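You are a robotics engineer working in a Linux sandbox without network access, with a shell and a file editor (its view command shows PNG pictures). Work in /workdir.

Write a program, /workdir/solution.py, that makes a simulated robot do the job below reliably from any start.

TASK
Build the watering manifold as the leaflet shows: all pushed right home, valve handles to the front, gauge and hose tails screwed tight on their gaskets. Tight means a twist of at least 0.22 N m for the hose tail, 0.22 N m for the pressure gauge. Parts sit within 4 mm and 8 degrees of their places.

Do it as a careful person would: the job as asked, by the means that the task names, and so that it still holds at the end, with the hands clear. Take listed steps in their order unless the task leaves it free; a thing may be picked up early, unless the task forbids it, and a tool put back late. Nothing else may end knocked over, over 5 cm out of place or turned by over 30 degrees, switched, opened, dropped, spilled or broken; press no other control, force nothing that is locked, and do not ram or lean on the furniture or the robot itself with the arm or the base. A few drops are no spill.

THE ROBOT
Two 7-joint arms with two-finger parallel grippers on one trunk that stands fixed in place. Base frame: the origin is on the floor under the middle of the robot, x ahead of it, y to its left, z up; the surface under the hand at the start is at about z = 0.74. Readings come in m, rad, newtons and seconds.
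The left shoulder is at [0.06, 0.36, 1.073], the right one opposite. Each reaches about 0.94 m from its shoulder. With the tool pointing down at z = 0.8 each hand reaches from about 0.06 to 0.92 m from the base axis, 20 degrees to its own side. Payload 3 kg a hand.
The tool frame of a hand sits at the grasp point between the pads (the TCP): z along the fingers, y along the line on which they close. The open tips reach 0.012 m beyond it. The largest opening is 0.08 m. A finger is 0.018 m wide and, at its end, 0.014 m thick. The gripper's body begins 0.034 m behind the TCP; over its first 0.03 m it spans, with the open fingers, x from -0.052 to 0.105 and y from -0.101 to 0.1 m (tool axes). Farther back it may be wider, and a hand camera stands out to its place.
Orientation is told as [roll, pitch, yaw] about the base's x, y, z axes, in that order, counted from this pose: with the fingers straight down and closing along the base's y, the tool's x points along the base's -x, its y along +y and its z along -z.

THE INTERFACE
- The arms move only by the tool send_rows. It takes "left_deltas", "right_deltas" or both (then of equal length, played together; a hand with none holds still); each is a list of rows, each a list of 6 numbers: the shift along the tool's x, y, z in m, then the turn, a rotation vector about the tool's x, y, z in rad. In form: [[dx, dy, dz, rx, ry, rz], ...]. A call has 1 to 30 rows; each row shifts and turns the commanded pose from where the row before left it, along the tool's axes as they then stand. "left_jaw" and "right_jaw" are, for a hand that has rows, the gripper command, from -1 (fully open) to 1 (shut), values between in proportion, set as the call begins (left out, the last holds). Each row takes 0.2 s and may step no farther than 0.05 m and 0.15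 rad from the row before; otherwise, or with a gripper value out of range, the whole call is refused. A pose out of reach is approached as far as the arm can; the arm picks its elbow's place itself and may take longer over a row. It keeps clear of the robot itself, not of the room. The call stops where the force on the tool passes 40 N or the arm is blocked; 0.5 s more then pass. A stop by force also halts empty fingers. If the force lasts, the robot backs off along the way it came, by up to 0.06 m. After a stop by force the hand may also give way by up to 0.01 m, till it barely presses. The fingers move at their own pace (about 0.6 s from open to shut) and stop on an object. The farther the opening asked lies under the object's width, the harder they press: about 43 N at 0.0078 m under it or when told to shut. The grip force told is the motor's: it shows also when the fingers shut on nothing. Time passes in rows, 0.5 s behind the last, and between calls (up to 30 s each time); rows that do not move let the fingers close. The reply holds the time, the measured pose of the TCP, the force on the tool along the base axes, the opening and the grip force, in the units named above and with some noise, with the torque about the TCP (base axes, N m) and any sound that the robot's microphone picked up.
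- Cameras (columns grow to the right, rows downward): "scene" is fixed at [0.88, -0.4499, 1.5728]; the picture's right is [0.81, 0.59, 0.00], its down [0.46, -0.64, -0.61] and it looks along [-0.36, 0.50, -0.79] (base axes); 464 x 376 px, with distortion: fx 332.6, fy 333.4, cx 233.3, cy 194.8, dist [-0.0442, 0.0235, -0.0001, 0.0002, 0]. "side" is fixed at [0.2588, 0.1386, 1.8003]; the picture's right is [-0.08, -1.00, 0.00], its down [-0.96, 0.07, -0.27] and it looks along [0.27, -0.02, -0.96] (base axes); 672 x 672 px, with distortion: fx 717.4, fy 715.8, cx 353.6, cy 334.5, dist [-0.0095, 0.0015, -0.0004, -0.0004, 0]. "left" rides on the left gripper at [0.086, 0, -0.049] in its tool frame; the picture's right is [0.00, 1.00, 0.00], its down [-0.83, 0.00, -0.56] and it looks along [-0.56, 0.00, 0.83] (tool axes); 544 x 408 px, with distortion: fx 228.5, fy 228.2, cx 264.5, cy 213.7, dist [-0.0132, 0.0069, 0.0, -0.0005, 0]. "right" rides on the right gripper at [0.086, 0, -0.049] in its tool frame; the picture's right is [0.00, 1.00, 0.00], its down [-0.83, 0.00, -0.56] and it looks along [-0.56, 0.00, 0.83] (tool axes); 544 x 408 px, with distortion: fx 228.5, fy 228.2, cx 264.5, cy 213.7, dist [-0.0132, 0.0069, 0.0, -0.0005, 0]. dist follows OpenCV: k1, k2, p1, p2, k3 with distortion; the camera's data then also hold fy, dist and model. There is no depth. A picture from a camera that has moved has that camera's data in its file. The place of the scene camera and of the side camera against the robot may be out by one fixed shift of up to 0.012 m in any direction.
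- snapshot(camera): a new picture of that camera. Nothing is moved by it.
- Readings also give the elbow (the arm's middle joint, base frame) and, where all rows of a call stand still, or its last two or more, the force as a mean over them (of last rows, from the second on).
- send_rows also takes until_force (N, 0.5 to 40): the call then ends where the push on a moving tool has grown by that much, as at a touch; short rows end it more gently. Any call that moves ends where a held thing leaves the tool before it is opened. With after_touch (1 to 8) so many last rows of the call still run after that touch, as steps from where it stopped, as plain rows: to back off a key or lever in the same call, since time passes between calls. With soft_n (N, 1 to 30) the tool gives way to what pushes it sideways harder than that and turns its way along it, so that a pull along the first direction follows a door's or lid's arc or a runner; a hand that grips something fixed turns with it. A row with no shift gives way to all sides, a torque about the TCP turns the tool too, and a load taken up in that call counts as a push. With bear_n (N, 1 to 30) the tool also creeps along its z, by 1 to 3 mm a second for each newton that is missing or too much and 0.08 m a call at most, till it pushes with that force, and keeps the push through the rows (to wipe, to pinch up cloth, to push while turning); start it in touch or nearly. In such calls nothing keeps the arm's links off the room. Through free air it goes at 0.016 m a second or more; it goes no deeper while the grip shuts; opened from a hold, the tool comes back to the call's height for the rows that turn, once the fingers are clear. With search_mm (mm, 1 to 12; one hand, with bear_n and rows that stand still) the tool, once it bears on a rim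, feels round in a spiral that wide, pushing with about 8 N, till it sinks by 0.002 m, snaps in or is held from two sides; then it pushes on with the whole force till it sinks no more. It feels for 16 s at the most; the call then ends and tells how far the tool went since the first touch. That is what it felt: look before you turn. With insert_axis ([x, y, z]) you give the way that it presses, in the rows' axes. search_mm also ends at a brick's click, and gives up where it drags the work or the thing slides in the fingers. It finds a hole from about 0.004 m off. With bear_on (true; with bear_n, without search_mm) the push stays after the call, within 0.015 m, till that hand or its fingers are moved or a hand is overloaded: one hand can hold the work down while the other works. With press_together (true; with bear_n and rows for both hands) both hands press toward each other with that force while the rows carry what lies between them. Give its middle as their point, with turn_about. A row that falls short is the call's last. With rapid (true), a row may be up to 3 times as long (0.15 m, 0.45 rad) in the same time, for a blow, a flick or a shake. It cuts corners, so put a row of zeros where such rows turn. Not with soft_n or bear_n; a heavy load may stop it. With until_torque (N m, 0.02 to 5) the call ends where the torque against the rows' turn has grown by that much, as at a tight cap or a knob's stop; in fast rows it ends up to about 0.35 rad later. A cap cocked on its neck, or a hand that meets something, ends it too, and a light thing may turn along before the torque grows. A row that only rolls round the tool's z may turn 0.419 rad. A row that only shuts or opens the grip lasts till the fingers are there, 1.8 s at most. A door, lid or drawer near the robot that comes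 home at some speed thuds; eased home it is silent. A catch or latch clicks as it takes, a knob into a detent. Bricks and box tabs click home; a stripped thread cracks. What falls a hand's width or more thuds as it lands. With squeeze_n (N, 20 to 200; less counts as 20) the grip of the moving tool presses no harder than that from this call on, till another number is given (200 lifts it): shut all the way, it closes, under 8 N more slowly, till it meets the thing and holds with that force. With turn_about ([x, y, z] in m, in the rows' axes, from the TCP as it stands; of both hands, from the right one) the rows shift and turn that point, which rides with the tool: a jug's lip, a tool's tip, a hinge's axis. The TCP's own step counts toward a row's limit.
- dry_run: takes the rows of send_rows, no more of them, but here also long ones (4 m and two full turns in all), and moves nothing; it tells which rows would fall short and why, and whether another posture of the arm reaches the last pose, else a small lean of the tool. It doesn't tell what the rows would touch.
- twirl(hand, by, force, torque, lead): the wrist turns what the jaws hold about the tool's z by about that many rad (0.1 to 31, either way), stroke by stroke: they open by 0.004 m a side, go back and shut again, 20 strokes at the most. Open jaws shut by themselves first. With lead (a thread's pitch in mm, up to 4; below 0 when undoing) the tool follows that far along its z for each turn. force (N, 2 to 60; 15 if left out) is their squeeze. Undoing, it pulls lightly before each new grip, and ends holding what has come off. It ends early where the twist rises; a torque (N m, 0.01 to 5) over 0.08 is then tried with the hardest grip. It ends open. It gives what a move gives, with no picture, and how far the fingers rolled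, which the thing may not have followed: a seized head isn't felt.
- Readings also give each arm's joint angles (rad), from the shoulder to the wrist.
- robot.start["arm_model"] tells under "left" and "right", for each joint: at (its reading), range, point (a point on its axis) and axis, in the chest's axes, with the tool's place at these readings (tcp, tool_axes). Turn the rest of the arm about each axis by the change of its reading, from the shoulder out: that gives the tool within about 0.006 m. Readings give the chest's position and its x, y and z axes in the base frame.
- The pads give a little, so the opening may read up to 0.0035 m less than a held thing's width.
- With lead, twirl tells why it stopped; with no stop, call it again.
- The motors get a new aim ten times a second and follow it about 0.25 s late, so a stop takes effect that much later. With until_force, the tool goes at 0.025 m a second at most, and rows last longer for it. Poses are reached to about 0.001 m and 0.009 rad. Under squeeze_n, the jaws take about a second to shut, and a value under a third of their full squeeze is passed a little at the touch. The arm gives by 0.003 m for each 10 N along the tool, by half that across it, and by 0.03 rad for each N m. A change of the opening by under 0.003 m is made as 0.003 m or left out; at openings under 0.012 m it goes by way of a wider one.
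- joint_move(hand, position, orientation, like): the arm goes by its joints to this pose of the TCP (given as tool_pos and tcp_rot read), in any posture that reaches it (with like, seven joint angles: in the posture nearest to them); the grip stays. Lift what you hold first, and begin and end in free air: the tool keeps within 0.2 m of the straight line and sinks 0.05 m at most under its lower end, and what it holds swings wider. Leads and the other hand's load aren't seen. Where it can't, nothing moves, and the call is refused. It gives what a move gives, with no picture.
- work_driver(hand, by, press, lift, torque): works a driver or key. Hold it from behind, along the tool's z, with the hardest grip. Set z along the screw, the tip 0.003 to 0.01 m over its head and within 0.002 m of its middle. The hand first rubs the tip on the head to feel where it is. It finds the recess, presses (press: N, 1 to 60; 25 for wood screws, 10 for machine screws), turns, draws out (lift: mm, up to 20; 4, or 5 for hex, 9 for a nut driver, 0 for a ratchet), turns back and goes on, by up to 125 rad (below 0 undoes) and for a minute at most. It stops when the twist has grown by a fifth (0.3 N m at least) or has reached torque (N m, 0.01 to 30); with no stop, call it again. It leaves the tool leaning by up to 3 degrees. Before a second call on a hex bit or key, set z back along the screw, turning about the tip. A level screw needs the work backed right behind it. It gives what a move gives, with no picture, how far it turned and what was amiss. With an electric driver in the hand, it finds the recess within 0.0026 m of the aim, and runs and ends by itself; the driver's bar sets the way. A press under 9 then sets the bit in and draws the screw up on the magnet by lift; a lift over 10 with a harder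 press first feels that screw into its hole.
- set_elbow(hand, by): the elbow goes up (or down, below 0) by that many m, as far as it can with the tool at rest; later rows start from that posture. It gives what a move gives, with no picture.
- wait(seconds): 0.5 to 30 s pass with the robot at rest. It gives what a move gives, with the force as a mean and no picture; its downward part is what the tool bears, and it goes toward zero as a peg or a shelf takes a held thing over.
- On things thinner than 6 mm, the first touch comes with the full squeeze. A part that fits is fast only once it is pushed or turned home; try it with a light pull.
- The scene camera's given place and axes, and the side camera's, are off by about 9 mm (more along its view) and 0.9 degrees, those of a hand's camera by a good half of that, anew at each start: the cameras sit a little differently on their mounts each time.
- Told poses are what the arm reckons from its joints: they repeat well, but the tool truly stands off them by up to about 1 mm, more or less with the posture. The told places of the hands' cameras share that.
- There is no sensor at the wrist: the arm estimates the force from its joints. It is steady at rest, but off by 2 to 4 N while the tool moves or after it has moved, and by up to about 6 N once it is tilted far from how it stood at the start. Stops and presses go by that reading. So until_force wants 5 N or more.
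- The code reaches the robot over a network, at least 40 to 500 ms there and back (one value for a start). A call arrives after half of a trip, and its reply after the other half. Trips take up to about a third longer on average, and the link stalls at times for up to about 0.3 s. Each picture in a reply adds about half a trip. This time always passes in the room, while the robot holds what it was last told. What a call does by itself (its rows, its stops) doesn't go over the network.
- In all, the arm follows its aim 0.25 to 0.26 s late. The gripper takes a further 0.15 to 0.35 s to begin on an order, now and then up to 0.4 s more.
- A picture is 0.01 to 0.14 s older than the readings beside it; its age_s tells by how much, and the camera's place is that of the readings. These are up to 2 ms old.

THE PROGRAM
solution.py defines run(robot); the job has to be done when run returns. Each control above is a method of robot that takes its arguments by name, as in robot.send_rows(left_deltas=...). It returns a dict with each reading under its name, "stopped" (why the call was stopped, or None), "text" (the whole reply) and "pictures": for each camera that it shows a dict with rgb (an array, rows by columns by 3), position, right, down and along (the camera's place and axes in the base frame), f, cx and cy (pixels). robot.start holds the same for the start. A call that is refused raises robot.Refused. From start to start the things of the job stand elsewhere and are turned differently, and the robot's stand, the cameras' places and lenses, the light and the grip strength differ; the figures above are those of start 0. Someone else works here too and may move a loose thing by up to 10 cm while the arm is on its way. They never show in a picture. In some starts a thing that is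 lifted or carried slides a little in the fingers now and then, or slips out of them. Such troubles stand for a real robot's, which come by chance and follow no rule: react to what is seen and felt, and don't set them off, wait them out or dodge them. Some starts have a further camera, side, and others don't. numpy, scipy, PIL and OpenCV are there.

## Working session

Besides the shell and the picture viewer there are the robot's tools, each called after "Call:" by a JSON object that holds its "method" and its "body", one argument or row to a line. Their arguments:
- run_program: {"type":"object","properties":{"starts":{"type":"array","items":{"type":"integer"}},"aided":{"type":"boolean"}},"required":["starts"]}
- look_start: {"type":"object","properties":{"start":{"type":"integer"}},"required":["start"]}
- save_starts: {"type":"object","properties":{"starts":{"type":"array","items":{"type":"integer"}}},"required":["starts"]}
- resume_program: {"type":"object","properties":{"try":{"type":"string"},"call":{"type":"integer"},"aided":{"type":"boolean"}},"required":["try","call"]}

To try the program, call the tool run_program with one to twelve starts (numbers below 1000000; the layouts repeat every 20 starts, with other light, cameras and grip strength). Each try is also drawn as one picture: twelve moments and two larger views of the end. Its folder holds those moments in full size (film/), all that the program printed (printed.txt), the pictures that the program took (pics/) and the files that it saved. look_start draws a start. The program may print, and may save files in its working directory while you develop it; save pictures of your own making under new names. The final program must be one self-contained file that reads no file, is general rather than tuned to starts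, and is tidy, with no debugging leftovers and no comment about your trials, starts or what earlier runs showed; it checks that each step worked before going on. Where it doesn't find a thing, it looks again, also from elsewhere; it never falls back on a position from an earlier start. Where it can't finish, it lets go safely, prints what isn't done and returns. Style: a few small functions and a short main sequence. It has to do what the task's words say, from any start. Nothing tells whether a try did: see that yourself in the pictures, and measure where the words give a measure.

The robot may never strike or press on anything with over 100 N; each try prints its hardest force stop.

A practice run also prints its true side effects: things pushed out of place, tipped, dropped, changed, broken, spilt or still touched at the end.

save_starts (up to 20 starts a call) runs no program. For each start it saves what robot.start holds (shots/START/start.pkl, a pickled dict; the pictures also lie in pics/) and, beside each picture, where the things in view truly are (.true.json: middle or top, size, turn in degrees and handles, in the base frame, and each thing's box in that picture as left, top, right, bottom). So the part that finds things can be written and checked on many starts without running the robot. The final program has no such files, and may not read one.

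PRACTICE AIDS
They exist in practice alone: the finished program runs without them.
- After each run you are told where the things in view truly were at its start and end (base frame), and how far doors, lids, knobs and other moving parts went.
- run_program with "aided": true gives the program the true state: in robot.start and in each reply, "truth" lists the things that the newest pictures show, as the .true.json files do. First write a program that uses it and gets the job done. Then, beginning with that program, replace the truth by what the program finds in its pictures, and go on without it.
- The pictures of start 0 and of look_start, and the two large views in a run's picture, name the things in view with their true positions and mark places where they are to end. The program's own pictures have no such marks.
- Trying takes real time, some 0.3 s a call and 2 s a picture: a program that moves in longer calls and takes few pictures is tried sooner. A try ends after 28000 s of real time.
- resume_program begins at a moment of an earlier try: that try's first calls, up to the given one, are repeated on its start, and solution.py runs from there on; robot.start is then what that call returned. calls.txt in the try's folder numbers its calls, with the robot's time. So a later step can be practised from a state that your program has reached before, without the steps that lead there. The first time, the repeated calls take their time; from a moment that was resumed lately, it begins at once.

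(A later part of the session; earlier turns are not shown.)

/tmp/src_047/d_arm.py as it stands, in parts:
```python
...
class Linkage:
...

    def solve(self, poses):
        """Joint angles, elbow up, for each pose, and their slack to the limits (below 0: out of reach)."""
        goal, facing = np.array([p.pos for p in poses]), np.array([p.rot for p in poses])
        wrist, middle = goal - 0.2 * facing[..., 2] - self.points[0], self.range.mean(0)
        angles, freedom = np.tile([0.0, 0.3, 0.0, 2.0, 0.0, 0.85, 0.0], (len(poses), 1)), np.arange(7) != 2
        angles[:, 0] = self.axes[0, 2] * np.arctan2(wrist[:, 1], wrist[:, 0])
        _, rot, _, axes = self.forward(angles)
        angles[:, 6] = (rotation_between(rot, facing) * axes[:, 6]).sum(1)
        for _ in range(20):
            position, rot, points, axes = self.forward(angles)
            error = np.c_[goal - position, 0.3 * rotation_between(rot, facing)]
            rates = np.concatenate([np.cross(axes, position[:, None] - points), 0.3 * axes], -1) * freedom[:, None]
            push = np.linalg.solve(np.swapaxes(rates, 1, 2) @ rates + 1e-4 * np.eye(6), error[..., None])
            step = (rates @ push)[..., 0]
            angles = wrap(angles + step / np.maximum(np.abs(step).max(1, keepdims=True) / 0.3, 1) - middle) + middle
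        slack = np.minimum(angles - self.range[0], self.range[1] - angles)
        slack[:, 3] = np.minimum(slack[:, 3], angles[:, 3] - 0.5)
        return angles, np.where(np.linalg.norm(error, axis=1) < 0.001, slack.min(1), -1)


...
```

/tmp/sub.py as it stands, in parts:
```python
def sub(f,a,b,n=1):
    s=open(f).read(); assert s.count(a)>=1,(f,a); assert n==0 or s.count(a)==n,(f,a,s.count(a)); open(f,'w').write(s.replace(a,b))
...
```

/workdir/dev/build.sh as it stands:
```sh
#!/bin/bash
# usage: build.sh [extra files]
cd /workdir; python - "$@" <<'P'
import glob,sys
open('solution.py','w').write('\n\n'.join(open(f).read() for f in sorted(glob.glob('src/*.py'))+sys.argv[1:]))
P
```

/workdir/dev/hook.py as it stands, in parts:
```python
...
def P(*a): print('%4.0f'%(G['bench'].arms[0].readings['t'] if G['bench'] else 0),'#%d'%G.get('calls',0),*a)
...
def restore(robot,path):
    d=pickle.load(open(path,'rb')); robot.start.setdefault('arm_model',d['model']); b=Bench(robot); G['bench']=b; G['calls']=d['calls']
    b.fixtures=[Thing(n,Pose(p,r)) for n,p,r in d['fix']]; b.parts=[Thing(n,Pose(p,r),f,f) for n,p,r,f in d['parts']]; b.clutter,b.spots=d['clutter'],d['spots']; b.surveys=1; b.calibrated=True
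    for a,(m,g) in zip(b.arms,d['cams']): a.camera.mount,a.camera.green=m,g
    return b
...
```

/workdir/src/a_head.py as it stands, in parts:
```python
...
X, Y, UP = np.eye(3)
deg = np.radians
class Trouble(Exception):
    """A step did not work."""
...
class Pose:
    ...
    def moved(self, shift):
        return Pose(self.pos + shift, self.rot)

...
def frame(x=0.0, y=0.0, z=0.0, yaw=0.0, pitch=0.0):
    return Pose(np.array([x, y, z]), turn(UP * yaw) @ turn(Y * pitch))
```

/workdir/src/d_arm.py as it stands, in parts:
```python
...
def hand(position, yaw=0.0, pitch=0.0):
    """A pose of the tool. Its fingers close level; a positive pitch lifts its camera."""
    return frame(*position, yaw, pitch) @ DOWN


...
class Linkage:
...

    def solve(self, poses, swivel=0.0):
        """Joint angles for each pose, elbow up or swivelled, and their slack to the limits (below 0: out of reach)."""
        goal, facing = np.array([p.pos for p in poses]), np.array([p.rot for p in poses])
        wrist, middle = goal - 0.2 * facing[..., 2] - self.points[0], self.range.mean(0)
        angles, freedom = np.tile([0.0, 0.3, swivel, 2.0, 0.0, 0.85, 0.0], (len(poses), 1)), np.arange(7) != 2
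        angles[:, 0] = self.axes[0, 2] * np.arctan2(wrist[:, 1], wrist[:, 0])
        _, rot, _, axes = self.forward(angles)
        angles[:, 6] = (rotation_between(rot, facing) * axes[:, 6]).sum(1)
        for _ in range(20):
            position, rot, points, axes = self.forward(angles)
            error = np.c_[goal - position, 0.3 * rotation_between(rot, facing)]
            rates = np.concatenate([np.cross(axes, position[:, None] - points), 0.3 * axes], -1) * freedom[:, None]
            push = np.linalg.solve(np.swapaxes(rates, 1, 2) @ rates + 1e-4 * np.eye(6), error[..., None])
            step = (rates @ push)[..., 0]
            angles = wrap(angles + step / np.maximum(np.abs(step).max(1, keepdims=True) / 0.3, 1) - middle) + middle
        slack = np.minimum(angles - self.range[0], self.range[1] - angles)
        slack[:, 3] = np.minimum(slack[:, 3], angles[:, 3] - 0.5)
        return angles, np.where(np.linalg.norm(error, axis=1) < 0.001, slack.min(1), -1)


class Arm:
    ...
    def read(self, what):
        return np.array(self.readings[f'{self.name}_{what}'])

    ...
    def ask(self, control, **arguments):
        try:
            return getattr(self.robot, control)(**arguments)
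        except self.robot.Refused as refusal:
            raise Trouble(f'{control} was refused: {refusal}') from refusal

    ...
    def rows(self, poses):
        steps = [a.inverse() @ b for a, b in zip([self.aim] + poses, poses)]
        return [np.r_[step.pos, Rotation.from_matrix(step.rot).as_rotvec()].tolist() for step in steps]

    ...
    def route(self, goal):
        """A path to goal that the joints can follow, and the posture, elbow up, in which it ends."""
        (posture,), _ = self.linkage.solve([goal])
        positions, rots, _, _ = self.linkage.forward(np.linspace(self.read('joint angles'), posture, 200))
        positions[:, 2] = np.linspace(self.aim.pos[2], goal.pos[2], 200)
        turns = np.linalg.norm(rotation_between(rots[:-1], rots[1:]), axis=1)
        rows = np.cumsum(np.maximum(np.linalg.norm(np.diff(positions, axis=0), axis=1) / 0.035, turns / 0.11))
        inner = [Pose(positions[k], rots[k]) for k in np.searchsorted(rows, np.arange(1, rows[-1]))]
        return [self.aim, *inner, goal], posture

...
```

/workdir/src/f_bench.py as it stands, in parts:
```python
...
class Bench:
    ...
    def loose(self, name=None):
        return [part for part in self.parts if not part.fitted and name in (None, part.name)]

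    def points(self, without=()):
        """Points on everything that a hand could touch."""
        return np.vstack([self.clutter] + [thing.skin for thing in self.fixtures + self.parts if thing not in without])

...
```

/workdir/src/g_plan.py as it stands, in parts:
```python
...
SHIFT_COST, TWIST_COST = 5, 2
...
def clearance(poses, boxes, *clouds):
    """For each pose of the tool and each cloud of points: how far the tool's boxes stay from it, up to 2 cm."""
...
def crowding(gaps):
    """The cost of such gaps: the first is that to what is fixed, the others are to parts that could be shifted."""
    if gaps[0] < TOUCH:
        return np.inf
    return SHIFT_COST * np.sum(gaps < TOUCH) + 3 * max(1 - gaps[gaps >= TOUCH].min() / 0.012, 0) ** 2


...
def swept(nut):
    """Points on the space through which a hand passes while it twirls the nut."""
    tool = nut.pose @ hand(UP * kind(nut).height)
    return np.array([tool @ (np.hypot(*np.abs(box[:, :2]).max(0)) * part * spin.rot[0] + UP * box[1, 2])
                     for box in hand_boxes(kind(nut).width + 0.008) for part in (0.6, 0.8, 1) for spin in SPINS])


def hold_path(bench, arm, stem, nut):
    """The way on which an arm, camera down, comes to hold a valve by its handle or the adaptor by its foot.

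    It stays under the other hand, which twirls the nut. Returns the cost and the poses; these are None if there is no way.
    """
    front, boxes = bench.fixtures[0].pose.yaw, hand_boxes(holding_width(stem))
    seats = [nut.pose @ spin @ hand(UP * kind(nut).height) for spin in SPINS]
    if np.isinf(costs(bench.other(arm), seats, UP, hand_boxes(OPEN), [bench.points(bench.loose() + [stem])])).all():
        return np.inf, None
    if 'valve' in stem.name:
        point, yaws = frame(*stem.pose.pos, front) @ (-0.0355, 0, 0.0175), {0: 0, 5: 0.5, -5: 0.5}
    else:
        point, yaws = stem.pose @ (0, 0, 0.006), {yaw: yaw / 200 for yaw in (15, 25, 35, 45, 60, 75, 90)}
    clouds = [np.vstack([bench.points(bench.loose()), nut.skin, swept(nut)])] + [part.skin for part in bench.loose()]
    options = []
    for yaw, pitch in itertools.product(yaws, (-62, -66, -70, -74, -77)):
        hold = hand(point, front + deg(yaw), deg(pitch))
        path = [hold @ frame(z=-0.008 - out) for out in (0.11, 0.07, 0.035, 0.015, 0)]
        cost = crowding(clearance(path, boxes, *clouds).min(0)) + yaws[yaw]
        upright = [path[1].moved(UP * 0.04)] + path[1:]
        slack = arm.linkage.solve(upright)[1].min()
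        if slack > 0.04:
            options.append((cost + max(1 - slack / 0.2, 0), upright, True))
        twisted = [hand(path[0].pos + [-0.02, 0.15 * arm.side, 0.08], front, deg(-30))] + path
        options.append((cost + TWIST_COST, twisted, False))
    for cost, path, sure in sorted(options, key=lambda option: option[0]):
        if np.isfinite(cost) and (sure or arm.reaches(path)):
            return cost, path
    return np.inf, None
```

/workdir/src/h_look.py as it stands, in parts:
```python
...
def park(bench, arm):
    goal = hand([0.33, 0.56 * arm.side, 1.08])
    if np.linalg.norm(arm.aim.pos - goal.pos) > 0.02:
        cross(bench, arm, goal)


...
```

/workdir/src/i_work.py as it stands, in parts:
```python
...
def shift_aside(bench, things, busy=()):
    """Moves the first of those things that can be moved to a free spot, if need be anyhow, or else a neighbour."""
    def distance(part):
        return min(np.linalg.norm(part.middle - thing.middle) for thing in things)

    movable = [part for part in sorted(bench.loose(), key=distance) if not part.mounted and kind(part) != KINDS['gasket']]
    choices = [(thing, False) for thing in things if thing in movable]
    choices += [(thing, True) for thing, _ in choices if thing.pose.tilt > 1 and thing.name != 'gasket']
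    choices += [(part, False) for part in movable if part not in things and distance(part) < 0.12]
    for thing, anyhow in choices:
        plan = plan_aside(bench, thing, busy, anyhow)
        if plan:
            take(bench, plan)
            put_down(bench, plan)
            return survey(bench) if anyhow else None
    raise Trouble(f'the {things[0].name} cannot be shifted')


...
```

```bash
cd /workdir; cat > /tmp/exp.py <<'E'
np.set_printoptions(precision=2)
def dry(arm,path):
    t=arm.ask('dry_run',**{f'{arm.name}_deltas':arm.rows(path)})['text']
    return 'ok' if 'short' not in t else t[t.find('(')+1:][:45].replace('the arm would meet','meets')
def main(robot):
    bench=restore(robot,'/workdir/runs/047_start21/state16.pkl')
    arm=bench.arms[1]
    for a in bench.arms: park(bench,a)
    for x,y in CASES:
      for pitch in (-62,-66,-70,-77):
        h=hand([x-0.0355,y,0.8585],0,deg(pitch)); path=[h@frame(z=-0.008-o) for o in (0.035,0.015,0)]
        P('CASE',x,y,pitch,*[dry(arm,[hand(path[0].pos+st,0,deg(p))]+[path[0].moved(UP*up)]+path)+' |' for st,p,up in (([-0.06,-0.15,0.11],-30,0.01),([-0.03,-0.15,0.11],-30,0.06),([-0.03,-0.05,0.15],-30,0.06),([-0.0,-0.0,0.15],-30,0.06))])
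CASES=[(0.518,0.29),(0.518,0.243),(0.568,0.29),(0.568,0.243),(0.618,0.29),(0.618,0.243),(0.668,0.29),(0.668,0.243),(0.668,0.197)]
E
dev/build.sh dev/hook.py /tmp/exp.py
```

```text
(no output)
```

Call:
{"method": "resume_program", "body": {
  "try": "047_start21",
  "call": 624,
  "aided": true
}}

```text
start 21: the program ran to its end; ended at 1659 s after 145 calls; force stops 0; side effects: none; picture: runs/062_start21/film.png
truly, at the start (base frame, m): white riser middle [0.579, 0.435, 0.775], turned 105.0 degrees; red outlet valve middle [0.803, 0.438, 0.778], turned -119.0 degrees; black gasket middle [0.554, 0.276, 0.761], turned -90.0 degrees; white riser middle [0.756, 0.289, 0.775], turned -179.0 degrees; blue outlet valve middle [0.592, 0.489, 0.778], turned 92.0 degrees; black gasket middle [0.554, 0.211, 0.761], turned -90.0 degrees; white riser middle [0.412, 0.27, 0.775], turned -59.0 degrees; yellow outlet valve middle [0.458, 0.36, 0.778], turned 144.0 degrees; black gasket middle [0.554, 0.146, 0.761], turned -90.0 degrees; white riser middle [0.539, 0.358, 0.775], turned -54.0 degrees; threaded adaptor middle [0.569, -0.051, 0.765], turned -144.0 degrees; black gasket middle [0.555, 0.081, 0.761], turned -90.0 degrees; grey stop end middle [0.458, -0.097, 0.754], turned 175.0 degrees; hose tail middle [0.464, 0.116, 0.761], turned -121.0 degrees; hose tail middle [0.467, 0.042, 0.754], turned -85.0 degrees; hose tail middle [0.563, -0.121, 0.754], turned 31.0 degrees
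truly, at the end (base frame, m): white riser middle [0.668, 0.007, 0.83], turned 29.0 degrees; red outlet valve middle [0.658, 0.292, 0.879], turned -91.0 degrees; black gasket middle [0.669, 0.292, 0.905], turned -77.0 degrees; white riser middle [0.668, 0.197, 0.83], turned -165.0 degrees; blue outlet valve middle [0.657, 0.198, 0.879], turned -90.0 degrees; black gasket middle [0.668, 0.007, 0.879], turned -98.0 degrees; white riser middle [0.668, 0.102, 0.83], turned -90.0 degrees; yellow outlet valve middle [0.658, 0.102, 0.879], turned -90.0 degrees; black gasket middle [0.668, 0.102, 0.905], turned -110.0 degrees; white riser middle [0.668, 0.292, 0.83], turned -76.0 degrees; threaded adaptor middle [0.668, 0.007, 0.866], turned -135.0 degrees; black gasket middle [0.668, 0.197, 0.905], turned -69.0 degrees; grey stop end middle [0.668, -0.059, 0.776], turned 0.0 degrees; hose tail middle [0.668, 0.292, 0.928], turned -34.0 degrees; hose tail middle [0.668, 0.198, 0.928], turned 127.0 degrees; hose tail middle [0.668, 0.102, 0.928], turned -87.0 degrees
1609 #718 END real 28
```

```bash
cd /workdir; cut -c1-330 runs/062_start21/full.txt
```

```text
1609 #578 CASE 0.518 0.29 -62 ok | ok | ok | ok |
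1609 #582 CASE 0.518 0.29 -66 ok | ok | ok | ok |
1609 #586 CASE 0.518 0.29 -70 ok | ok | ok | ok |
1609 #590 CASE 0.518 0.29 -77 ok | ok | row 2: meets the other arm; shor | ok |
1609 #594 CASE 0.518 0.243 -62 ok | ok | ok | ok |
1609 #598 CASE 0.518 0.243 -66 ok | ok | ok | ok |
1609 #602 CASE 0.518 0.243 -70 ok | ok | ok | ok |
1609 #606 CASE 0.518 0.243 -77 ok | ok | ok | ok |
1609 #610 CASE 0.568 0.29 -62 ok | ok | ok | ok |
1609 #614 CASE 0.568 0.29 -66 ok | ok | ok | ok |
1609 #618 CASE 0.568 0.29 -70 ok | ok | ok | ok |
1609 #622 CASE 0.568 0.29 -77 ok | ok | ok | ok |
1609 #626 CASE 0.568 0.243 -62 ok | ok | ok | ok |
1609 #630 CASE 0.568 0.243 -66 ok | ok | ok | ok |
1609 #634 CASE 0.568 0.243 -70 ok | ok | ok | ok |
1609 #638 CASE 0.568 0.243 -77 ok | ok | ok | ok |
1609 #642 CASE 0.618 0.29 -62 ok | ok | ok | ok |
1609 #646 CASE 0.618 0.29 -66 ok | ok | ok | ok |
1609 #650 CASE 0.618 0.29 -70 ok | ok | ok | ok |
1609 #654 CASE 0.618 0.29 -77 ok | ok | ok | ok |
1609 #658 CASE 0.618 0.243 -62 ok | ok | ok | ok |
1609 #662 CASE 0.618 0.243 -66 ok | ok | ok | ok |
1609 #666 CASE 0.618 0.243 -70 ok | ok | ok | ok |
1609 #670 CASE 0.618 0.243 -77 ok | ok | ok | ok |
1609 #674 CASE 0.668 0.29 -62 ok | ok | ok | ok |
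1609 #678 CASE 0.668 0.29 -66 ok | ok | ok | ok |
1609 #682 CASE 0.668 0.29 -70 ok | ok | ok | ok |
1609 #686 CASE 0.668 0.29 -77 ok | ok | ok | ok |
1609 #690 CASE 0.668 0.243 -62 ok | ok | ok | ok |
1609 #694 CASE 0.668 0.243 -66 ok | ok | ok | ok |
1609 #698 CASE 0.668 0.243 -70 ok | ok | ok | ok |
1609 #702 CASE 0.668 0.243 -77 ok | ok | ok | ok |
1609 #706 CASE 0.668 0.197 -62 ok | ok | ok | ok |
1609 #710 CASE 0.668 0.197 -66 ok | ok | ok | ok |
1609 #714 CASE 0.668 0.197 -70 ok | ok | ok | ok |
1609 #718 CASE 0.668 0.197 -77 ok | ok | ok | ok |
1609 #718 END real 28
```

```bash
cd /workdir; cp -r src /tmp/src_062; cat /tmp/sub.py; python3 - <<'E'
import sys; sys.path.insert(0,'/tmp')
s=open('/workdir/src/g_plan.py').read()
a=s.index("    clouds = [np.vstack([bench.points(bench.loose()), nut.skin, swept(nut)])]"); b=s.index("    for cost, path, sure in sorted")
s=s[:a]+'''    clouds = [np.vstack([bench.points(bench.loose()), nut.skin])] + [part.skin for part in bench.loose()]
    twirling, options = swept(nut), []
    for yaw, pitch in itertools.product(yaws, (-62, -66, -70, -74, -77)):
        hold = hand(point, front + deg(yaw), deg(pitch))
        path = [(hold @ frame(z=-0.008 - out)).moved(UP * up)
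                for out, up in ((0.035, 0.06), (0.035, 0.03), (0.035, 0), (0.015, 0), (0, 0))]
        gaps = clearance(path, boxes, *clouds).min(0)
        gaps[0] = min(gaps[0], clearance(path[-1:], boxes, twirling).min())
        cost, slack = crowding(gaps) + yaws[yaw], arm.linkage.solve(path)[1].min()
        if slack > 0.04:
            options.append((cost + max(1 - slack / 0.2, 0), path, True))
        stage = hand(path[0].pos + [-0.03, 0.15 * arm.side, 0.05], front, deg(-30))  # from here the elbow swings aside
        options.append((cost + TWIST_COST, [stage] + path, False))
'''+s[b:]
open('/workdir/src/g_plan.py','w').write(s)
s=open('/workdir/src/d_arm.py').read()
s=s.replace("def solve(self, poses, swivel=0.0):","def solve(self, poses):").replace("elbow up or swivelled,","elbow up,").replace("[0.0, 0.3, swivel, 2.0","[0.0, 0.3, 0.0, 2.0")
open('/workdir/src/d_arm.py','w').write(s)
E
time python3 dev/t_arms.py
```

```text
def sub(f,a,b,n=1):
    s=open(f).read(); assert s.count(a)>=1,(f,a); assert n==0 or s.count(a)==n,(f,a,s.count(a)); open(f,'w').write(s.replace(a,b))
def between(f,a,b,new):
    s=open(f).read(); i=s.index(a); j=s.index(b,i) if b else len(s); open(f,'w').write(s[:i]+new+s[j:])
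0.518  0.29 red valve    costs inf 2.3 holder right
0.518  0.20 blue valve   costs 0.5 2.3 holder left  yaw 0 tilt 65 route 0.026 4 1 at 19; twirl 0.008 4 3
0.518  0.10 yellow valve costs 0.4 2.3 holder left  yaw 0 tilt 77 route 0.047 4 4 at 19; twirl 0.030 4 4
0.518  0.01 adaptor      costs 3.5 1.5 holder right yaw 14 tilt 77 route 0.020 4 1 at 19; twirl 0.006 4 4
0.518  0.19 red valve    costs 0.5 2.3 holder left  yaw 0 tilt 65 route 0.026 4 1 at 19; twirl 0.008 4 3
0.518  0.10 blue valve   costs 0.4 2.3 holder left  yaw 0 tilt 77 route 0.048 4 4 at 19; twirl 0.030 4 4
0.518  0.00 yellow valve costs 0.9 0.9 holder left  yaw 0 tilt 77 route 0.048 4 4 at 19; twirl 0.030 4 4
0.518 -0.09 adaptor      costs 3.5 1.8 holder right yaw 59 tilt 77 route 0.024 4 1 at 19; twirl 0.006 4 4
0.518  0.09 red valve    costs 0.4 2.3 holder left  yaw 0 tilt 77 route 0.048 4 4 at 19; twirl 0.030 4 4
0.518 -0.00 blue valve   costs 0.9 0.9 holder right yaw 0 tilt 77 route 0.047 4 4 at 19; twirl 0.030 4 4
0.518 -0.10 yellow valve costs 2.3 0.4 holder right yaw 0 tilt 77 route 0.047 4 4 at 19; twirl 0.030 4 4
0.518 -0.19 adaptor      costs 3.5 1.7 holder right yaw 45 tilt 77 route 0.023 4 1 at 19; twirl 0.006 4 4
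0.568  0.09 red valve    costs 0.4 2.3 holder left  yaw 0 tilt 77 route 0.048 4 4 at 19; twirl 0.030 4 4
0.568 -0.00 blue valve   costs 0.9 0.9 holder right yaw 0 tilt 77 route 0.047 4 4 at 19; twirl 0.030 4 4
0.568 -0.10 yellow valve costs 2.3 0.4 holder right yaw 0 tilt 77 route 0.047 4 4 at 19; twirl 0.030 4 4
0.568 -0.19 adaptor      costs 3.5 1.7 holder right yaw 45 tilt 77 route 0.024 4 1 at 19; twirl 0.006 4 4
0.568  0.19 red valve    costs 0.3 2.3 holder left  yaw 0 tilt 70 route 0.033 4 1 at 19; twirl 0.016 4 3
0.568  0.10 blue valve   costs 0.4 2.3 holder left  yaw 0 tilt 77 route 0.048 4 4 at 19; twirl 0.030 4 4
0.568  0.00 yellow valve costs 0.9 0.9 holder left  yaw 0 tilt 77 route 0.048 4 4 at 19; twirl 0.030 4 4
0.568 -0.09 adaptor      costs 3.5 1.8 holder right yaw 59 tilt 77 route 0.025 4 1 at 19; twirl 0.006 4 4
0.618  0.29 red valve    costs inf 2.3 holder right
0.618  0.20 blue valve   costs 0.3 2.3 holder left  yaw 0 tilt 70 route 0.036 4 1 at 19; twirl 0.016 4 3
0.618  0.10 yellow valve costs 0.4 2.3 holder left  yaw 0 tilt 77 route 0.048 4 4 at 19; twirl 0.030 4 4
0.618  0.01 adaptor      costs 3.5 1.5 holder right yaw 14 tilt 77 route 0.020 4 1 at 19; twirl 0.006 4 4
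0.618  0.14 red valve    costs 0.3 2.3 holder left  yaw 0 tilt 74 route 0.044 4 1 at 19; twirl 0.025 4 3
0.618  0.05 blue valve   costs 0.7 1.6 holder left  yaw 0 tilt 77 route 0.048 4 4 at 19; twirl 0.030 4 4
0.618 -0.05 yellow valve costs 1.5 0.7 holder right yaw 0 tilt 77 route 0.047 4 4 at 19; twirl 0.030 4 4
0.618 -0.14 adaptor      costs 3.5 1.7 holder right yaw 45 tilt 77 route 0.024 4 1 at 19; twirl 0.006 4 4
0.668  0.29 red valve    costs inf 0.7 holder right yaw 0 tilt 61 route 0.024 4 3 at 19; twirl -0.000 4 3
0.668  0.20 blue valve   costs inf 2.3 holder right
0.668  0.10 yellow valve costs 0.4 2.3 holder left  yaw 0 tilt 77 route 0.048 4 4 at 19; twirl 0.030 4 4
0.668  0.01 adaptor      costs 3.5 1.7 holder right yaw 14 tilt 77 route 0.021 4 1 at 19; twirl 0.006 4 4
0.668  0.14 red valve    costs 0.3 2.3 holder left  yaw 0 tilt 74 route 0.043 4 4 at 19; twirl 0.025 4 3
0.668  0.05 blue valve   costs 0.8 2.3 holder left  yaw 0 tilt 77 route 0.048 4 4 at 19; twirl 0.030 4 4
0.668 -0.05 yellow valve costs 2.3 0.8 holder right yaw 0 tilt 77 route 0.047 4 4 at 19; twirl 0.030 4 4
0.668 -0.14 adaptor      costs 3.5 inf holder left 
real	1m2.255s
user	1m2.322s
sys	0m0.112s
```

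```bash
cd /workdir; cp /tmp/exp_hold.py /tmp/exp.py; cat >> /tmp/exp.py <<'E'
CASES=[(0.518,0.15,k) for k in range(4)]+[(0.518,0,k) for k in (0,1,3)]+[(0.518,0.05,3),(0.518,0.1,0)]+[(0.568,-0.05,k) for k in (1,3)]+[(0.568,0.15,0)]+[(0.618,0.15,k) for k in (0,1)]+[(0.618,0.1,0),(0.618,0,3)]+[(0.668,0.15,k) for k in (0,1,2)]+[(0.668,0,3)]
E
dev/build.sh dev/hook.py /tmp/exp.py
```

```text
(no output)
```

Call:
{"method": "resume_program", "body": {
  "try": "047_start21",
  "call": 624,
  "aided": true
}}

```text
start 21: the program ran to its end; ended at 2882 s after 602 calls; force stops 0; side effects: none; picture: runs/063_start21/film.png
truly, at the start (base frame, m): white riser middle [0.579, 0.435, 0.775], turned 105.0 degrees; red outlet valve middle [0.803, 0.438, 0.778], turned -119.0 degrees; black gasket middle [0.554, 0.276, 0.761], turned -90.0 degrees; white riser middle [0.756, 0.289, 0.775], turned -179.0 degrees; blue outlet valve middle [0.592, 0.489, 0.778], turned 92.0 degrees; black gasket middle [0.554, 0.211, 0.761], turned -90.0 degrees; white riser middle [0.412, 0.27, 0.775], turned -59.0 degrees; yellow outlet valve middle [0.458, 0.36, 0.778], turned 144.0 degrees; black gasket middle [0.554, 0.146, 0.761], turned -90.0 degrees; white riser middle [0.539, 0.358, 0.775], turned -54.0 degrees; threaded adaptor middle [0.569, -0.051, 0.765], turned -144.0 degrees; black gasket middle [0.555, 0.081, 0.761], turned -90.0 degrees; grey stop end middle [0.458, -0.097, 0.754], turned 175.0 degrees; hose tail middle [0.464, 0.116, 0.761], turned -121.0 degrees; hose tail middle [0.467, 0.042, 0.754], turned -85.0 degrees; hose tail middle [0.563, -0.121, 0.754], turned 31.0 degrees
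truly, at the end (base frame, m): white riser middle [0.668, 0.007, 0.83], turned 29.0 degrees; red outlet valve middle [0.658, 0.292, 0.879], turned -91.0 degrees; black gasket middle [0.668, 0.292, 0.905], turned -77.0 degrees; white riser middle [0.668, 0.197, 0.83], turned -165.0 degrees; blue outlet valve middle [0.657, 0.197, 0.879], turned -90.0 degrees; black gasket middle [0.668, 0.007, 0.879], turned -98.0 degrees; white riser middle [0.668, 0.102, 0.83], turned -90.0 degrees; yellow outlet valve middle [0.658, 0.102, 0.879], turned -91.0 degrees; black gasket middle [0.668, 0.102, 0.905], turned -111.0 degrees; white riser middle [0.668, 0.292, 0.83], turned -76.0 degrees; threaded adaptor middle [0.668, 0.007, 0.866], turned -135.0 degrees; black gasket middle [0.668, 0.197, 0.905], turned -69.0 degrees; grey stop end middle [0.668, -0.059, 0.776], turned 0.0 degrees; hose tail middle [0.668, 0.292, 0.928], turned -34.0 degrees; hose tail middle [0.668, 0.197, 0.928], turned 127.0 degrees; hose tail middle [0.668, 0.102, 0.928], turned -88.0 degrees
2882 #1175 END real 513
```

```bash
cd /workdir; cut -c1-250 runs/063_start21/full.txt
```

```text
1609 #575 CASE 0.518 0.29 red valve costs ['inf', '2.3'] holder right
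1627 #584    HOLD 6 yaw 0 tilt 65 q [ 1.8   1.18 -0.91  1.5  -0.64  0.54  1.97] err [ 0.11 -0.4   0.15]
1645 #594    SPIN 1/2 3/2 3/2 2/2 1/2 3/2 2/2 2/2
1668 #606     joint_move right [ 329.8 -559.2 1079.9] F [-1.5, -0.9, -0.8] w 0.0358  
1672 #608 CASE 0.518 0.20 blue valve costs ['0.5', '2.3'] holder left
1700 #623    HOLD 5 yaw 0 tilt 65 q [-0.16  0.17  0.65  2.77 -2.55  1.   -3.39] err [ 0.21  0.   -0.15]
1723 #633    SPIN 4/2 3/3 2/3 3/2 3/3 2/2 3/2 2/1
1752 #644 CASE 0.518 0.10 yellow valve costs ['0.4', '2.3'] holder left
1780 #659    HOLD 5 yaw 0 tilt 77 q [ 0.15  0.37  0.62  2.64 -2.36  1.35 -3.44] err [-0.31 -0.2   0.1 ]
1801 #669    SPIN 2/3 3/2 3/3 3/2 4/2 2/3 3/3 3/3
1828 #680 CASE 0.518 0.01 adaptor costs ['3.5', '1.5'] holder right
1856 #693    HOLD 5 yaw 14 tilt 77 q [ 0.98  0.47 -0.14  2.36 -2.49  1.05 -3.28] err [0.03 0.42 0.1 ]
1876 #703    SPIN 2/4 2/5 2/5 3/5 2/5 2/4 2/4 3/3
1905 #715 CASE 0.518 0.14 red valve costs ['0.3', '2.3'] holder left
1928 #724    HOLD 5 yaw 0 tilt 74 q [ 0.77  0.24 -0.06  2.69 -2.38  1.13 -3.29] err [-0.01  0.   -0.21]
1950 #734    SPIN 4/1 4/3 3/2 4/1 3/1 3/1 3/1 3/2
1977 #744 CASE 0.518 0.05 blue valve costs ['0.6', '1.1'] holder left
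2001 #755    HOLD 5 yaw 0 tilt 77 q [ 0.85  0.37  0.05  2.5  -2.19  1.19 -3.38] err [ 0.09 -0.1   0.3 ]
2021 #765    SPIN 3/3 4/3 4/3 4/3 3/3 2/3 3/3 3/2
2049 #776 CASE 0.518 -0.14 adaptor costs ['3.5', '1.7'] holder right
2064 #783    HOLD 5 yaw 45 tilt 77 q [ 0.59  0.35 -0.29  2.64  2.63  1.24 -2.97] err [0.21 0.11 0.1 ]
2086 #793    SPIN 2/3 1/4 3/4 2/4 2/4 3/5 3/4 2/4
2108 #804 CASE 0.518 -0.09 adaptor costs ['3.5', '1.8'] holder right
2129 #818    HOLD 5 yaw 59 tilt 77 q [ 0.54  0.4  -0.22  2.52  2.38  1.24 -2.92] err [0.1  0.35 0.  ]
2150 #828    SPIN 2/3 2/3 3/3 2/3 2/4 2/4 2/5 2/4
2170 #838 CASE 0.518 0.24 red valve costs ['0.6', '2.3'] holder left
2199 #853    HOLD 5 yaw 0 tilt 61 q [ 0.53  0.08 -0.15  2.78 -2.69  0.82 -3.27] err [ 0.26  0.1  -0.06]
2221 #863    SPIN 4/2 3/1 2/1 3/1 3/1 3/1 3/1 3/1
2232 #868     joint_move right [ 329.6 -560.2 1079.9] F [-0.2, 1.5, -2.2] w 0.0578  
2258 #876 CASE 0.568 -0.00 blue valve costs ['0.9', '0.9'] holder right
2278 #884    HOLD 5 yaw 0 tilt 77 q [ 0.29  0.56  0.57  2.32 -2.3   1.32 -3.6 ] err [0.09 0.3  0.2 ]
2298 #894    SPIN 2/5 2/5 2/5 2/5 3/5 1/4 2/4 3/4
2326 #905 CASE 0.568 -0.19 adaptor costs ['3.5', '1.7'] holder right
2348 #920    HOLD 5 yaw 45 tilt 77 q [ 0.3   0.39 -0.17  2.52  2.44  1.19 -2.94] err [ 0.51 -0.39  0.3 ]
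2373 #930    SPIN 2/4 3/5 1/5 2/5 3/4 2/4 3/5 3/3
2395 #941 CASE 0.568 0.29 red valve costs ['inf', '2.3'] holder right
2411 #950    HOLD 6 yaw 0 tilt 65 q [ 0.52  1.24  0.94  1.35 -2.23  1.43  2.05] err [-0.09  0.2   0.05]
2430 #960    SPIN 3/4 1/4 2/4 3/4 2/4 3/3 1/4 3/3
2453 #972     joint_move right [ 330.2 -560.  1079.6] F [-2.6, 1.1, -2.4] w 0.0358  
2461 #974 CASE 0.618 0.29 red valve costs ['inf', '2.3'] holder right
2486 #991    HOLD 6 yaw 0 tilt 65 q [ 0.64  1.19  0.67  1.18 -2.04  1.21  2.04] err [-0.69  0.3  -0.25]
2514 #1004     joint_move right [ 330.1 -560.2 1079.7] F [-3.1, 0.7, -2.3] w 0.0358  
2522 #1006 CASE 0.618 0.20 blue valve costs ['0.3', '2.3'] holder left
2546 #1017    HOLD 5 yaw 0 tilt 70 q [ 0.59  0.32 -0.18  2.49 -2.65  0.9  -3.26] err [ 0.22 -0.3   0.06]
2582 #1029 CASE 0.618 0.24 red valve costs ['inf', '2.3'] holder right
2603 #1042    HOLD 6 yaw 0 tilt 65 q [ 0.36  1.22  0.96  1.46 -2.29  1.38  2.05] err [0.21 0.1  0.05]
2629 #1055     joint_move right [ 330.1 -560.2 1080.5] F [-2.7, -0.3, -3.2] w 0.0358  
2636 #1057 CASE 0.618 -0.14 adaptor costs ['3.5', '1.7'] holder right
2653 #1067    HOLD 5 yaw 45 tilt 77 q [ 0.28  0.48 -0.04  2.33  2.52  1.07 -2.92] err [ 0.01 -0.29  0.1 ]
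2680 #1078 CASE 0.668 0.29 red valve costs ['inf', '0.7'] holder right
2699 #1088    HOLD 5 yaw 0 tilt 61 q [ 0.72  1.24  0.51  0.94 -1.82  1.03  1.89] err [ 0.66 -0.3   0.64]
2724 #1100 CASE 0.668 0.20 blue valve costs ['inf', '2.3'] holder right
2744 #1112    HOLD 6 yaw 0 tilt 65 q [ 0.24  1.19  0.95  1.5  -2.32  1.28  2.05] err [-0.19 -0.2  -0.05]
2772 #1125     joint_move right [ 330.2 -560.1 1080. ] F [-1.3, -1.9, -3.0] w 0.0358  
2779 #1127 CASE 0.668 0.10 yellow valve costs ['0.8', '2.3'] holder left
2808 #1143    HOLD 5 yaw 0 tilt 70 q [ 0.4   0.47  0.13  2.22 -2.47  0.87 -3.49] err [-0.18 -0.3   0.66]
2842 #1155 CASE 0.668 -0.14 adaptor costs ['3.5', '1.7'] holder right
2860 #1166    HOLD 5 yaw 45 tilt 77 q [ 0.35  0.56 -0.13  2.18  2.48  1.05 -2.83] err [-0.19 -0.19  0.1 ]
2882 #1175 END real 513
```

```bash
cd /workdir; python3 - <<'E'
import sys; sys.path.insert(0,'/tmp')
from sub import *
f='/workdir/src/i_work.py'
sub(f,"return min(np.linalg.norm(part.middle - thing.middle) for thing in things)","return min((np.linalg.norm(part.middle - thing.middle) for thing in things), default=np.inf)")
sub(f,"raise Trouble(f'the {things[0].name} cannot be shifted')","raise Trouble('nothing can be shifted to make room')")
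E
dev/build.sh dev/hook.py; cat dev/ev.sh
```

```text
#!/bin/bash
# events of a run
grep -E "STEP|DROP|GIVEUP|^fitting|^finding|survey|shift_aside|40 N|USED|CRASH|NOT SEEN.*confirm|confirm.*NOT" /workdir/runs/$1/full.txt | awk '/STEP/{s=$0;next} {if(s){print s; s=""} print}' | sed -E 's/the (left|right) hand did not get there/\1/; s/; the commanded pose.*//; s/stopped in row [0-9]+ \((left|right) hand\): //; s/ +/ /g; s/yaws [-0-9]+ [-0-9]+//' | sed -E "s/(, )?'hose tail \[[^']*t11[12] [^']*'//g" | grep -v "TEST DROP" | cut -c1-${2:-210}
```

Call:
{"method": "run_program", "body": {
  "starts": [28,43,45,47],
  "aided": true
}}

```text
start 28: the program ran to its end; ended at 1826 s after 1156 calls; force stops 0; side effects: none; picture: runs/064_start28/film.png
truly, at the start (base frame, m): white riser middle [0.395, 0.488, 0.775], turned 111.0 degrees; red outlet valve middle [0.581, 0.393, 0.778], turned -91.0 degrees; black gasket middle [0.394, 0.26, 0.761], turned -86.0 degrees; white riser middle [0.27, 0.3, 0.775], turned 148.0 degrees; blue outlet valve middle [0.576, 0.477, 0.778], turned -126.0 degrees; black gasket middle [0.399, 0.196, 0.761], turned -86.0 degrees; white riser middle [0.583, 0.053, 0.775], turned 68.0 degrees; yellow outlet valve middle [0.385, 0.386, 0.778], turned -112.0 degrees; black gasket middle [0.404, 0.131, 0.761], turned -86.0 degrees; white riser middle [0.616, 0.206, 0.775], turned 164.0 degrees; threaded adaptor middle [0.426, -0.015, 0.765], turned -126.0 degrees; black gasket middle [0.409, 0.066, 0.761], turned -86.0 degrees; grey stop end middle [0.36, -0.142, 0.754], turned -18.0 degrees; hose tail middle [0.27, 0.156, 0.761], turned -77.0 degrees; hose tail middle [0.322, 0.045, 0.754], turned 81.0 degrees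; hose tail middle [0.298, -0.043, 0.754], turned -73.0 degrees
truly, at the end (base frame, m): white riser middle [0.518, 0.007, 0.83], turned 36.0 degrees; red outlet valve middle [0.507, 0.292, 0.879], turned -90.0 degrees; black gasket middle [0.518, 0.008, 0.879], turned -118.0 degrees; white riser middle [0.518, 0.102, 0.83], turned 134.0 degrees; blue outlet valve middle [0.508, 0.198, 0.879], turned -90.0 degrees; black gasket middle [0.519, 0.102, 0.905], turned -75.0 degrees; white riser middle [0.518, 0.292, 0.83], turned 83.0 degrees; yellow outlet valve middle [0.507, 0.103, 0.879], turned -91.0 degrees; black gasket middle [0.518, 0.198, 0.905], turned -105.0 degrees; white riser middle [0.518, 0.197, 0.83], turned 165.0 degrees; threaded adaptor middle [0.518, 0.008, 0.866], turned -111.0 degrees; black gasket middle [0.518, 0.293, 0.905], turned -45.0 degrees; grey stop end middle [0.518, -0.059, 0.776], turned -180.0 degrees; hose tail middle [0.428, -0.132, 0.761], turned -121.0 degrees; hose tail middle [0.322, 0.045, 0.754], turned 81.0 degrees; hose tail middle [0.298, -0.043, 0.754], turned -73.0 degrees
not done: fitting the hose tail, and what comes after it
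1826 #1156 END real 1244

start 43: the program ran to its end; ended at 1733 s after 1211 calls; force stops 0; side effects: none; picture: runs/064_start43/film.png
truly, at the start (base frame, m): white riser middle [0.511, 0.327, 0.775], turned -163.0 degrees; red outlet valve middle [0.724, 0.366, 0.778], turned -102.0 degrees; black gasket middle [0.572, 0.108, 0.761], turned -92.0 degrees; white riser middle [0.727, 0.18, 0.775], turned -164.0 degrees; blue outlet valve middle [0.577, 0.348, 0.778], turned -79.0 degrees; black gasket middle [0.57, 0.043, 0.761], turned -92.0 degrees; white riser middle [0.447, 0.334, 0.775], turned 157.0 degrees; yellow outlet valve middle [0.506, 0.2, 0.778], turned -125.0 degrees; black gasket middle [0.567, -0.022, 0.761], turned -92.0 degrees; white riser middle [0.414, -0.075, 0.775], turned 27.0 degrees; threaded adaptor middle [0.496, 0.093, 0.765], turned -175.0 degrees; black gasket middle [0.565, -0.087, 0.761], turned -92.0 degrees; grey stop end middle [0.773, -0.159, 0.754], turned 96.0 degrees; hose tail middle [0.464, -0.018, 0.761], turned -103.0 degrees; hose tail middle [0.58, -0.205, 0.761], turned -61.0 degrees; hose tail middle [0.405, -0.141, 0.761], turned -86.0 degrees
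truly, at the end (base frame, m): white riser middle [0.668, 0.097, 0.83], turned 151.0 degrees; red outlet valve middle [0.657, 0.192, 0.879], turned -89.0 degrees; black gasket middle [0.668, -0.093, 0.879], turned -38.0 degrees; white riser middle [0.668, -0.092, 0.83], turned -165.0 degrees; blue outlet valve middle [0.657, 0.098, 0.879], turned -90.0 degrees; black gasket middle [0.668, 0.097, 0.905], turned -136.0 degrees; white riser middle [0.668, 0.002, 0.83], turned 126.0 degrees; yellow outlet valve middle [0.657, 0.003, 0.879], turned -91.0 degrees; black gasket middle [0.668, 0.003, 0.905], turned -46.0 degrees; white riser middle [0.668, 0.192, 0.83], turned 74.0 degrees; threaded adaptor middle [0.668, -0.092, 0.866], turned -160.0 degrees; black gasket middle [0.669, 0.192, 0.905], turned -45.0 degrees; grey stop end middle [0.668, -0.158, 0.776], turned 180.0 degrees; hose tail middle [0.473, -0.011, 0.761], turned -105.0 degrees; hose tail middle [0.58, -0.205, 0.761], turned -61.0 degrees; hose tail middle [0.405, -0.141, 0.761], turned -86.0 degrees
not done: fitting the hose tail, and what comes after it
1732 #1211 END real 1158

start 45: the program ran to its end; ended at 1825 s after 682 calls; force stops 0; side effects: none; picture: runs/064_start45/film.png
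truly, at the start (base frame, m): white riser middle [0.36, 0.175, 0.775], turned 66.0 degrees; red outlet valve middle [0.683, 0.271, 0.778], turned -33.0 degrees; black gasket middle [0.4, 0.088, 0.761], turned -89.0 degrees; white riser middle [0.642, 0.152, 0.775], turned -119.0 degrees; blue outlet valve middle [0.515, 0.279, 0.778], turned 63.0 degrees; black gasket middle [0.401, 0.023, 0.761], turned -89.0 degrees; white riser middle [0.63, 0.003, 0.775], turned 158.0 degrees; yellow outlet valve middle [0.367, 0.23, 0.778], turned -91.0 degrees; black gasket middle [0.402, -0.042, 0.761], turned -89.0 degrees; white riser middle [0.338, 0.105, 0.775], turned -105.0 degrees; threaded adaptor middle [0.302, -0.337, 0.765], turned -63.0 degrees; black gasket middle [0.403, -0.107, 0.761], turned -89.0 degrees; grey stop end middle [0.45, -0.232, 0.754], turned 178.0 degrees; hose tail middle [0.271, -0.067, 0.761], turned -89.0 degrees; hose tail middle [0.293, -0.131, 0.761], turned -100.0 degrees; hose tail middle [0.361, -0.202, 0.754], turned -89.0 degrees
truly, at the end (base frame, m): white riser middle [0.518, -0.048, 0.83], turned 30.0 degrees; red outlet valve middle [0.508, 0.142, 0.879], turned -90.0 degrees; black gasket middle [0.519, -0.142, 0.879], turned -89.0 degrees; white riser middle [0.518, 0.047, 0.83], turned -105.0 degrees; blue outlet valve middle [0.507, 0.047, 0.879], turned -90.0 degrees; black gasket middle [0.517, -0.048, 0.905], turned -110.0 degrees; white riser middle [0.518, 0.142, 0.83], turned 180.0 degrees; yellow outlet valve middle [0.507, -0.048, 0.879], turned -90.0 degrees; black gasket middle [0.518, 0.047, 0.905], turned -77.0 degrees; white riser middle [0.518, -0.142, 0.83], turned -135.0 degrees; threaded adaptor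 middle [0.518, -0.142, 0.866], turned -15.0 degrees; black gasket middle [0.519, 0.142, 0.905], turned -71.0 degrees; grey stop end middle [0.518, -0.209, 0.776], turned 180.0 degrees; hose tail middle [0.518, 0.142, 0.928], turned -116.0 degrees; hose tail middle [0.518, 0.047, 0.928], turned -130.0 degrees; hose tail middle [0.518, -0.048, 0.928], turned -127.0 degrees
1825 #682 END real 1659

start 47: the program ran to its end; ended at 1695 s after 738 calls; force stops 1, the hardest at 40 N; side effects: none; picture: runs/064_start47/film.png
truly, at the start (base frame, m): white riser middle [0.566, 0.416, 0.775], turned 162.0 degrees; red outlet valve middle [0.694, 0.272, 0.778], turned -115.0 degrees; black gasket middle [0.466, 0.057, 0.761], turned -91.0 degrees; white riser middle [0.627, -0.05, 0.775], turned 130.0 degrees; blue outlet valve middle [0.404, 0.348, 0.778], turned 175.0 degrees; black gasket middle [0.465, -0.008, 0.761], turned -91.0 degrees; white riser middle [0.32, -0.287, 0.775], turned 3.0 degrees; yellow outlet valve middle [0.442, 0.15, 0.778], turned 49.0 degrees; black gasket middle [0.464, -0.073, 0.761], turned -91.0 degrees; white riser middle [0.391, -0.105, 0.775], turned 99.0 degrees; threaded adaptor middle [0.544, -0.368, 0.765], turned -50.0 degrees; black gasket middle [0.462, -0.138, 0.761], turned -91.0 degrees; grey stop end middle [0.696, 0.044, 0.754], turned -178.0 degrees; hose tail middle [0.39, -0.039, 0.761], turned -105.0 degrees; hose tail middle [0.31, -0.069, 0.754], turned -144.0 degrees; hose tail middle [0.396, -0.153, 0.761], turned -90.0 degrees
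truly, at the end (base frame, m): white riser middle [0.568, 0.047, 0.83], turned 120.0 degrees; red outlet valve middle [0.557, 0.143, 0.879], turned -91.0 degrees; black gasket middle [0.567, 0.047, 0.905], turned -128.0 degrees; white riser middle [0.568, 0.142, 0.83], turned 149.0 degrees; blue outlet valve middle [0.557, 0.047, 0.879], turned -90.0 degrees; black gasket middle [0.568, -0.143, 0.879], turned -115.0 degrees; white riser middle [0.568, -0.143, 0.83], turned 15.0 degrees; yellow outlet valve middle [0.557, -0.048, 0.879], turned -90.0 degrees; black gasket middle [0.567, -0.048, 0.905], turned -99.0 degrees; white riser middle [0.568, -0.048, 0.83], turned 120.0 degrees; threaded adaptor middle [0.568, -0.143, 0.866], turned 13.0 degrees; black gasket middle [0.568, 0.142, 0.905], turned -121.0 degrees; grey stop end middle [0.568, -0.209, 0.776], turned -180.0 degrees; hose tail middle [0.568, 0.142, 0.928], turned -75.0 degrees; hose tail middle [0.568, -0.048, 0.928], turned 63.0 degrees; hose tail middle [0.568, 0.047, 0.928], turned -50.0 degrees
1695 #738 END real 1647
```

```bash
cd /workdir; for s in 28 43 45 47; do echo "== $s"; dev/ev.sh 064_start$s 200 | head -40; done
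```

```text
== 28
 82 #43 survey 17 [] v10
 82 #43 STEP 0 stop end
 82 #43 shift_aside gauge left tilt 0>0 cost 0.3 tilts 0 0  [ 512. -121.8 740. ] -> [ 372. -315.9 741. ]
 712 #408 STEP 13 hose tail
 717 #410 shift_aside hose tail right tilt 0>0 cost 0.3 tilts 0 0  [269.1 156.1 740. ] -> [ 419.3 -138. 741. ]
fitting the hose tail: the right hand cannot get at the red valve
 829 #487 survey 17 [] v76
fitting the hose tail: the right hand cannot get at the red valve
 921 #550 survey 17 [] v90
fitting the hose tail: the right hand cannot get at the red valve
1013 #613 survey 17 [] v104
fitting the hose tail: the right hand cannot get at the red valve
1106 #676 survey 17 [] v118
fitting the hose tail: the right hand cannot get at the red valve
1204 #739 survey 17 [] v132
fitting the hose tail: the right hand cannot get at the red valve
1299 #802 survey 17 [] v146
fitting the hose tail: the right hand cannot get at the red valve
1395 #865 survey 17 [] v160
fitting the hose tail: the right hand cannot get at the red valve
1488 #928 survey 17 [] v174
fitting the hose tail: the right hand cannot get at the red valve
1583 #991 survey 17 [] v188
fitting the hose tail: the right hand cannot get at the red valve
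1674 #1054 survey 17 [] v202
fitting the hose tail: the right hand cannot get at the red valve
1767 #1117 survey 17 [] v216
fitting the hose tail: the right hand cannot get at the red valve
== 43
 78 #43 survey 17 [] v10
 78 #43 STEP 0 stop end
 78 #43 shift_aside gauge right tilt 0>0 cost 0.4 tilts 0 0  [ 654.7 -208.8 740. ] -> [ 456. -247.9 741. ]
 198 #99 STEP 2 riser
fitting the riser: the blue valve is not where it was
 249 #133 survey 17 [] v33
 773 #476 STEP 13 hose tail
fitting the hose tail: the right hand cannot get at the red valve
 852 #539 survey 17 [] v87
fitting the hose tail: the right hand cannot get at the red valve
 935 #602 survey 17 [] v101
fitting the hose tail: the right hand cannot get at the red valve
1016 #665 survey 17 [] v115
fitting the hose tail: the right hand cannot get at the red valve
1099 #728 survey 17 [] v129
fitting the hose tail: the right hand cannot get at the red valve
1186 #794 survey 17 [] v143
fitting the hose tail: the right hand cannot get at the red valve
1271 #857 survey 17 [] v157
fitting the hose tail: the right hand cannot get at the red valve
1353 #920 survey 17 [] v171
fitting the hose tail: the right hand cannot get at the red valve
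1436 #983 survey 17 [] v185
fitting the hose tail: the right hand cannot get at the red valve
1518 #1046 survey 17 [] v199
fitting the hose tail: the right hand cannot get at the red valve
1602 #1109 survey 17 [] v213
fitting the hose tail: the right hand cannot get at the red valve
1684 #1172 survey 17 [] v227
fitting the hose tail: the right hand cannot get at the red valve
== 45
 85 #43 survey 17 [] v10
 85 #43 STEP 0 stop end
fitting the stop end: the stop end is not where it was
 176 #80 survey 17 [] v23
 176 #80 shift_aside gauge left tilt 0>0 cost 0.6 tilts 0 0  [ 398.9 -319.5 740. ] -> [272. 36.1 741. ]
 776 #400 STEP 12 gasket
fitting the gasket: the gasket could not be held lightly
 876 #457 survey 17 [] v83
1369 #576 STEP 15 hose tail
1382 #578 shift_aside hose tail right tilt 112>25 cost 2.2 tilts 54 31  [ 360.7 -181.5 762.5] -> [410.5 273.3 748.1]
== 47
 73 #43 survey 17 [] v10
 73 #43 STEP 0 stop end
 73 #43 shift_aside adaptor right tilt 0>0 cost 0.3 tilts 0 0  [ 544.6 -368.3 740. ] -> [327.9 60. 741. ]
fitting the stop end: the stop end is not seen in its place
 212 #114 survey 17 ['stop end [ 570.4 -211.9 775.6] t97 true [0.568, -0.21, 0.776] y-180 t90'] v28
 433 #253 STEP 7 yellow valve
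 459 #266 v67 held yellow valve [ 0.4 -0.1 -0.3 0.6] 0.41 [-1.6 0. 1.1 8.2] 0.70 USED true-nominal(tool) [ 0.7 -0.3 3.5] t6 F31.5
 675 #422 STEP 11 gasket
 699 #439 send_rows right [465.4 -73.9 766. ] F [2.2, -1.4, 3.1] w 0.0332 the force on the tool passed its limit at 40 N (the readings are from after the stop) 
 999 #554 STEP 14 hose tail
fitting the hose tail: the hose tail is not where it was
1069 #592 survey 17 [] v92
1268 #633 STEP 15 hose tail
1280 #635 shift_aside hose tail left tilt 112>25 cost 2.0 tilts 55 31  [327.8 -56.8 762.5] -> [334.8 62.3 748.1]
```

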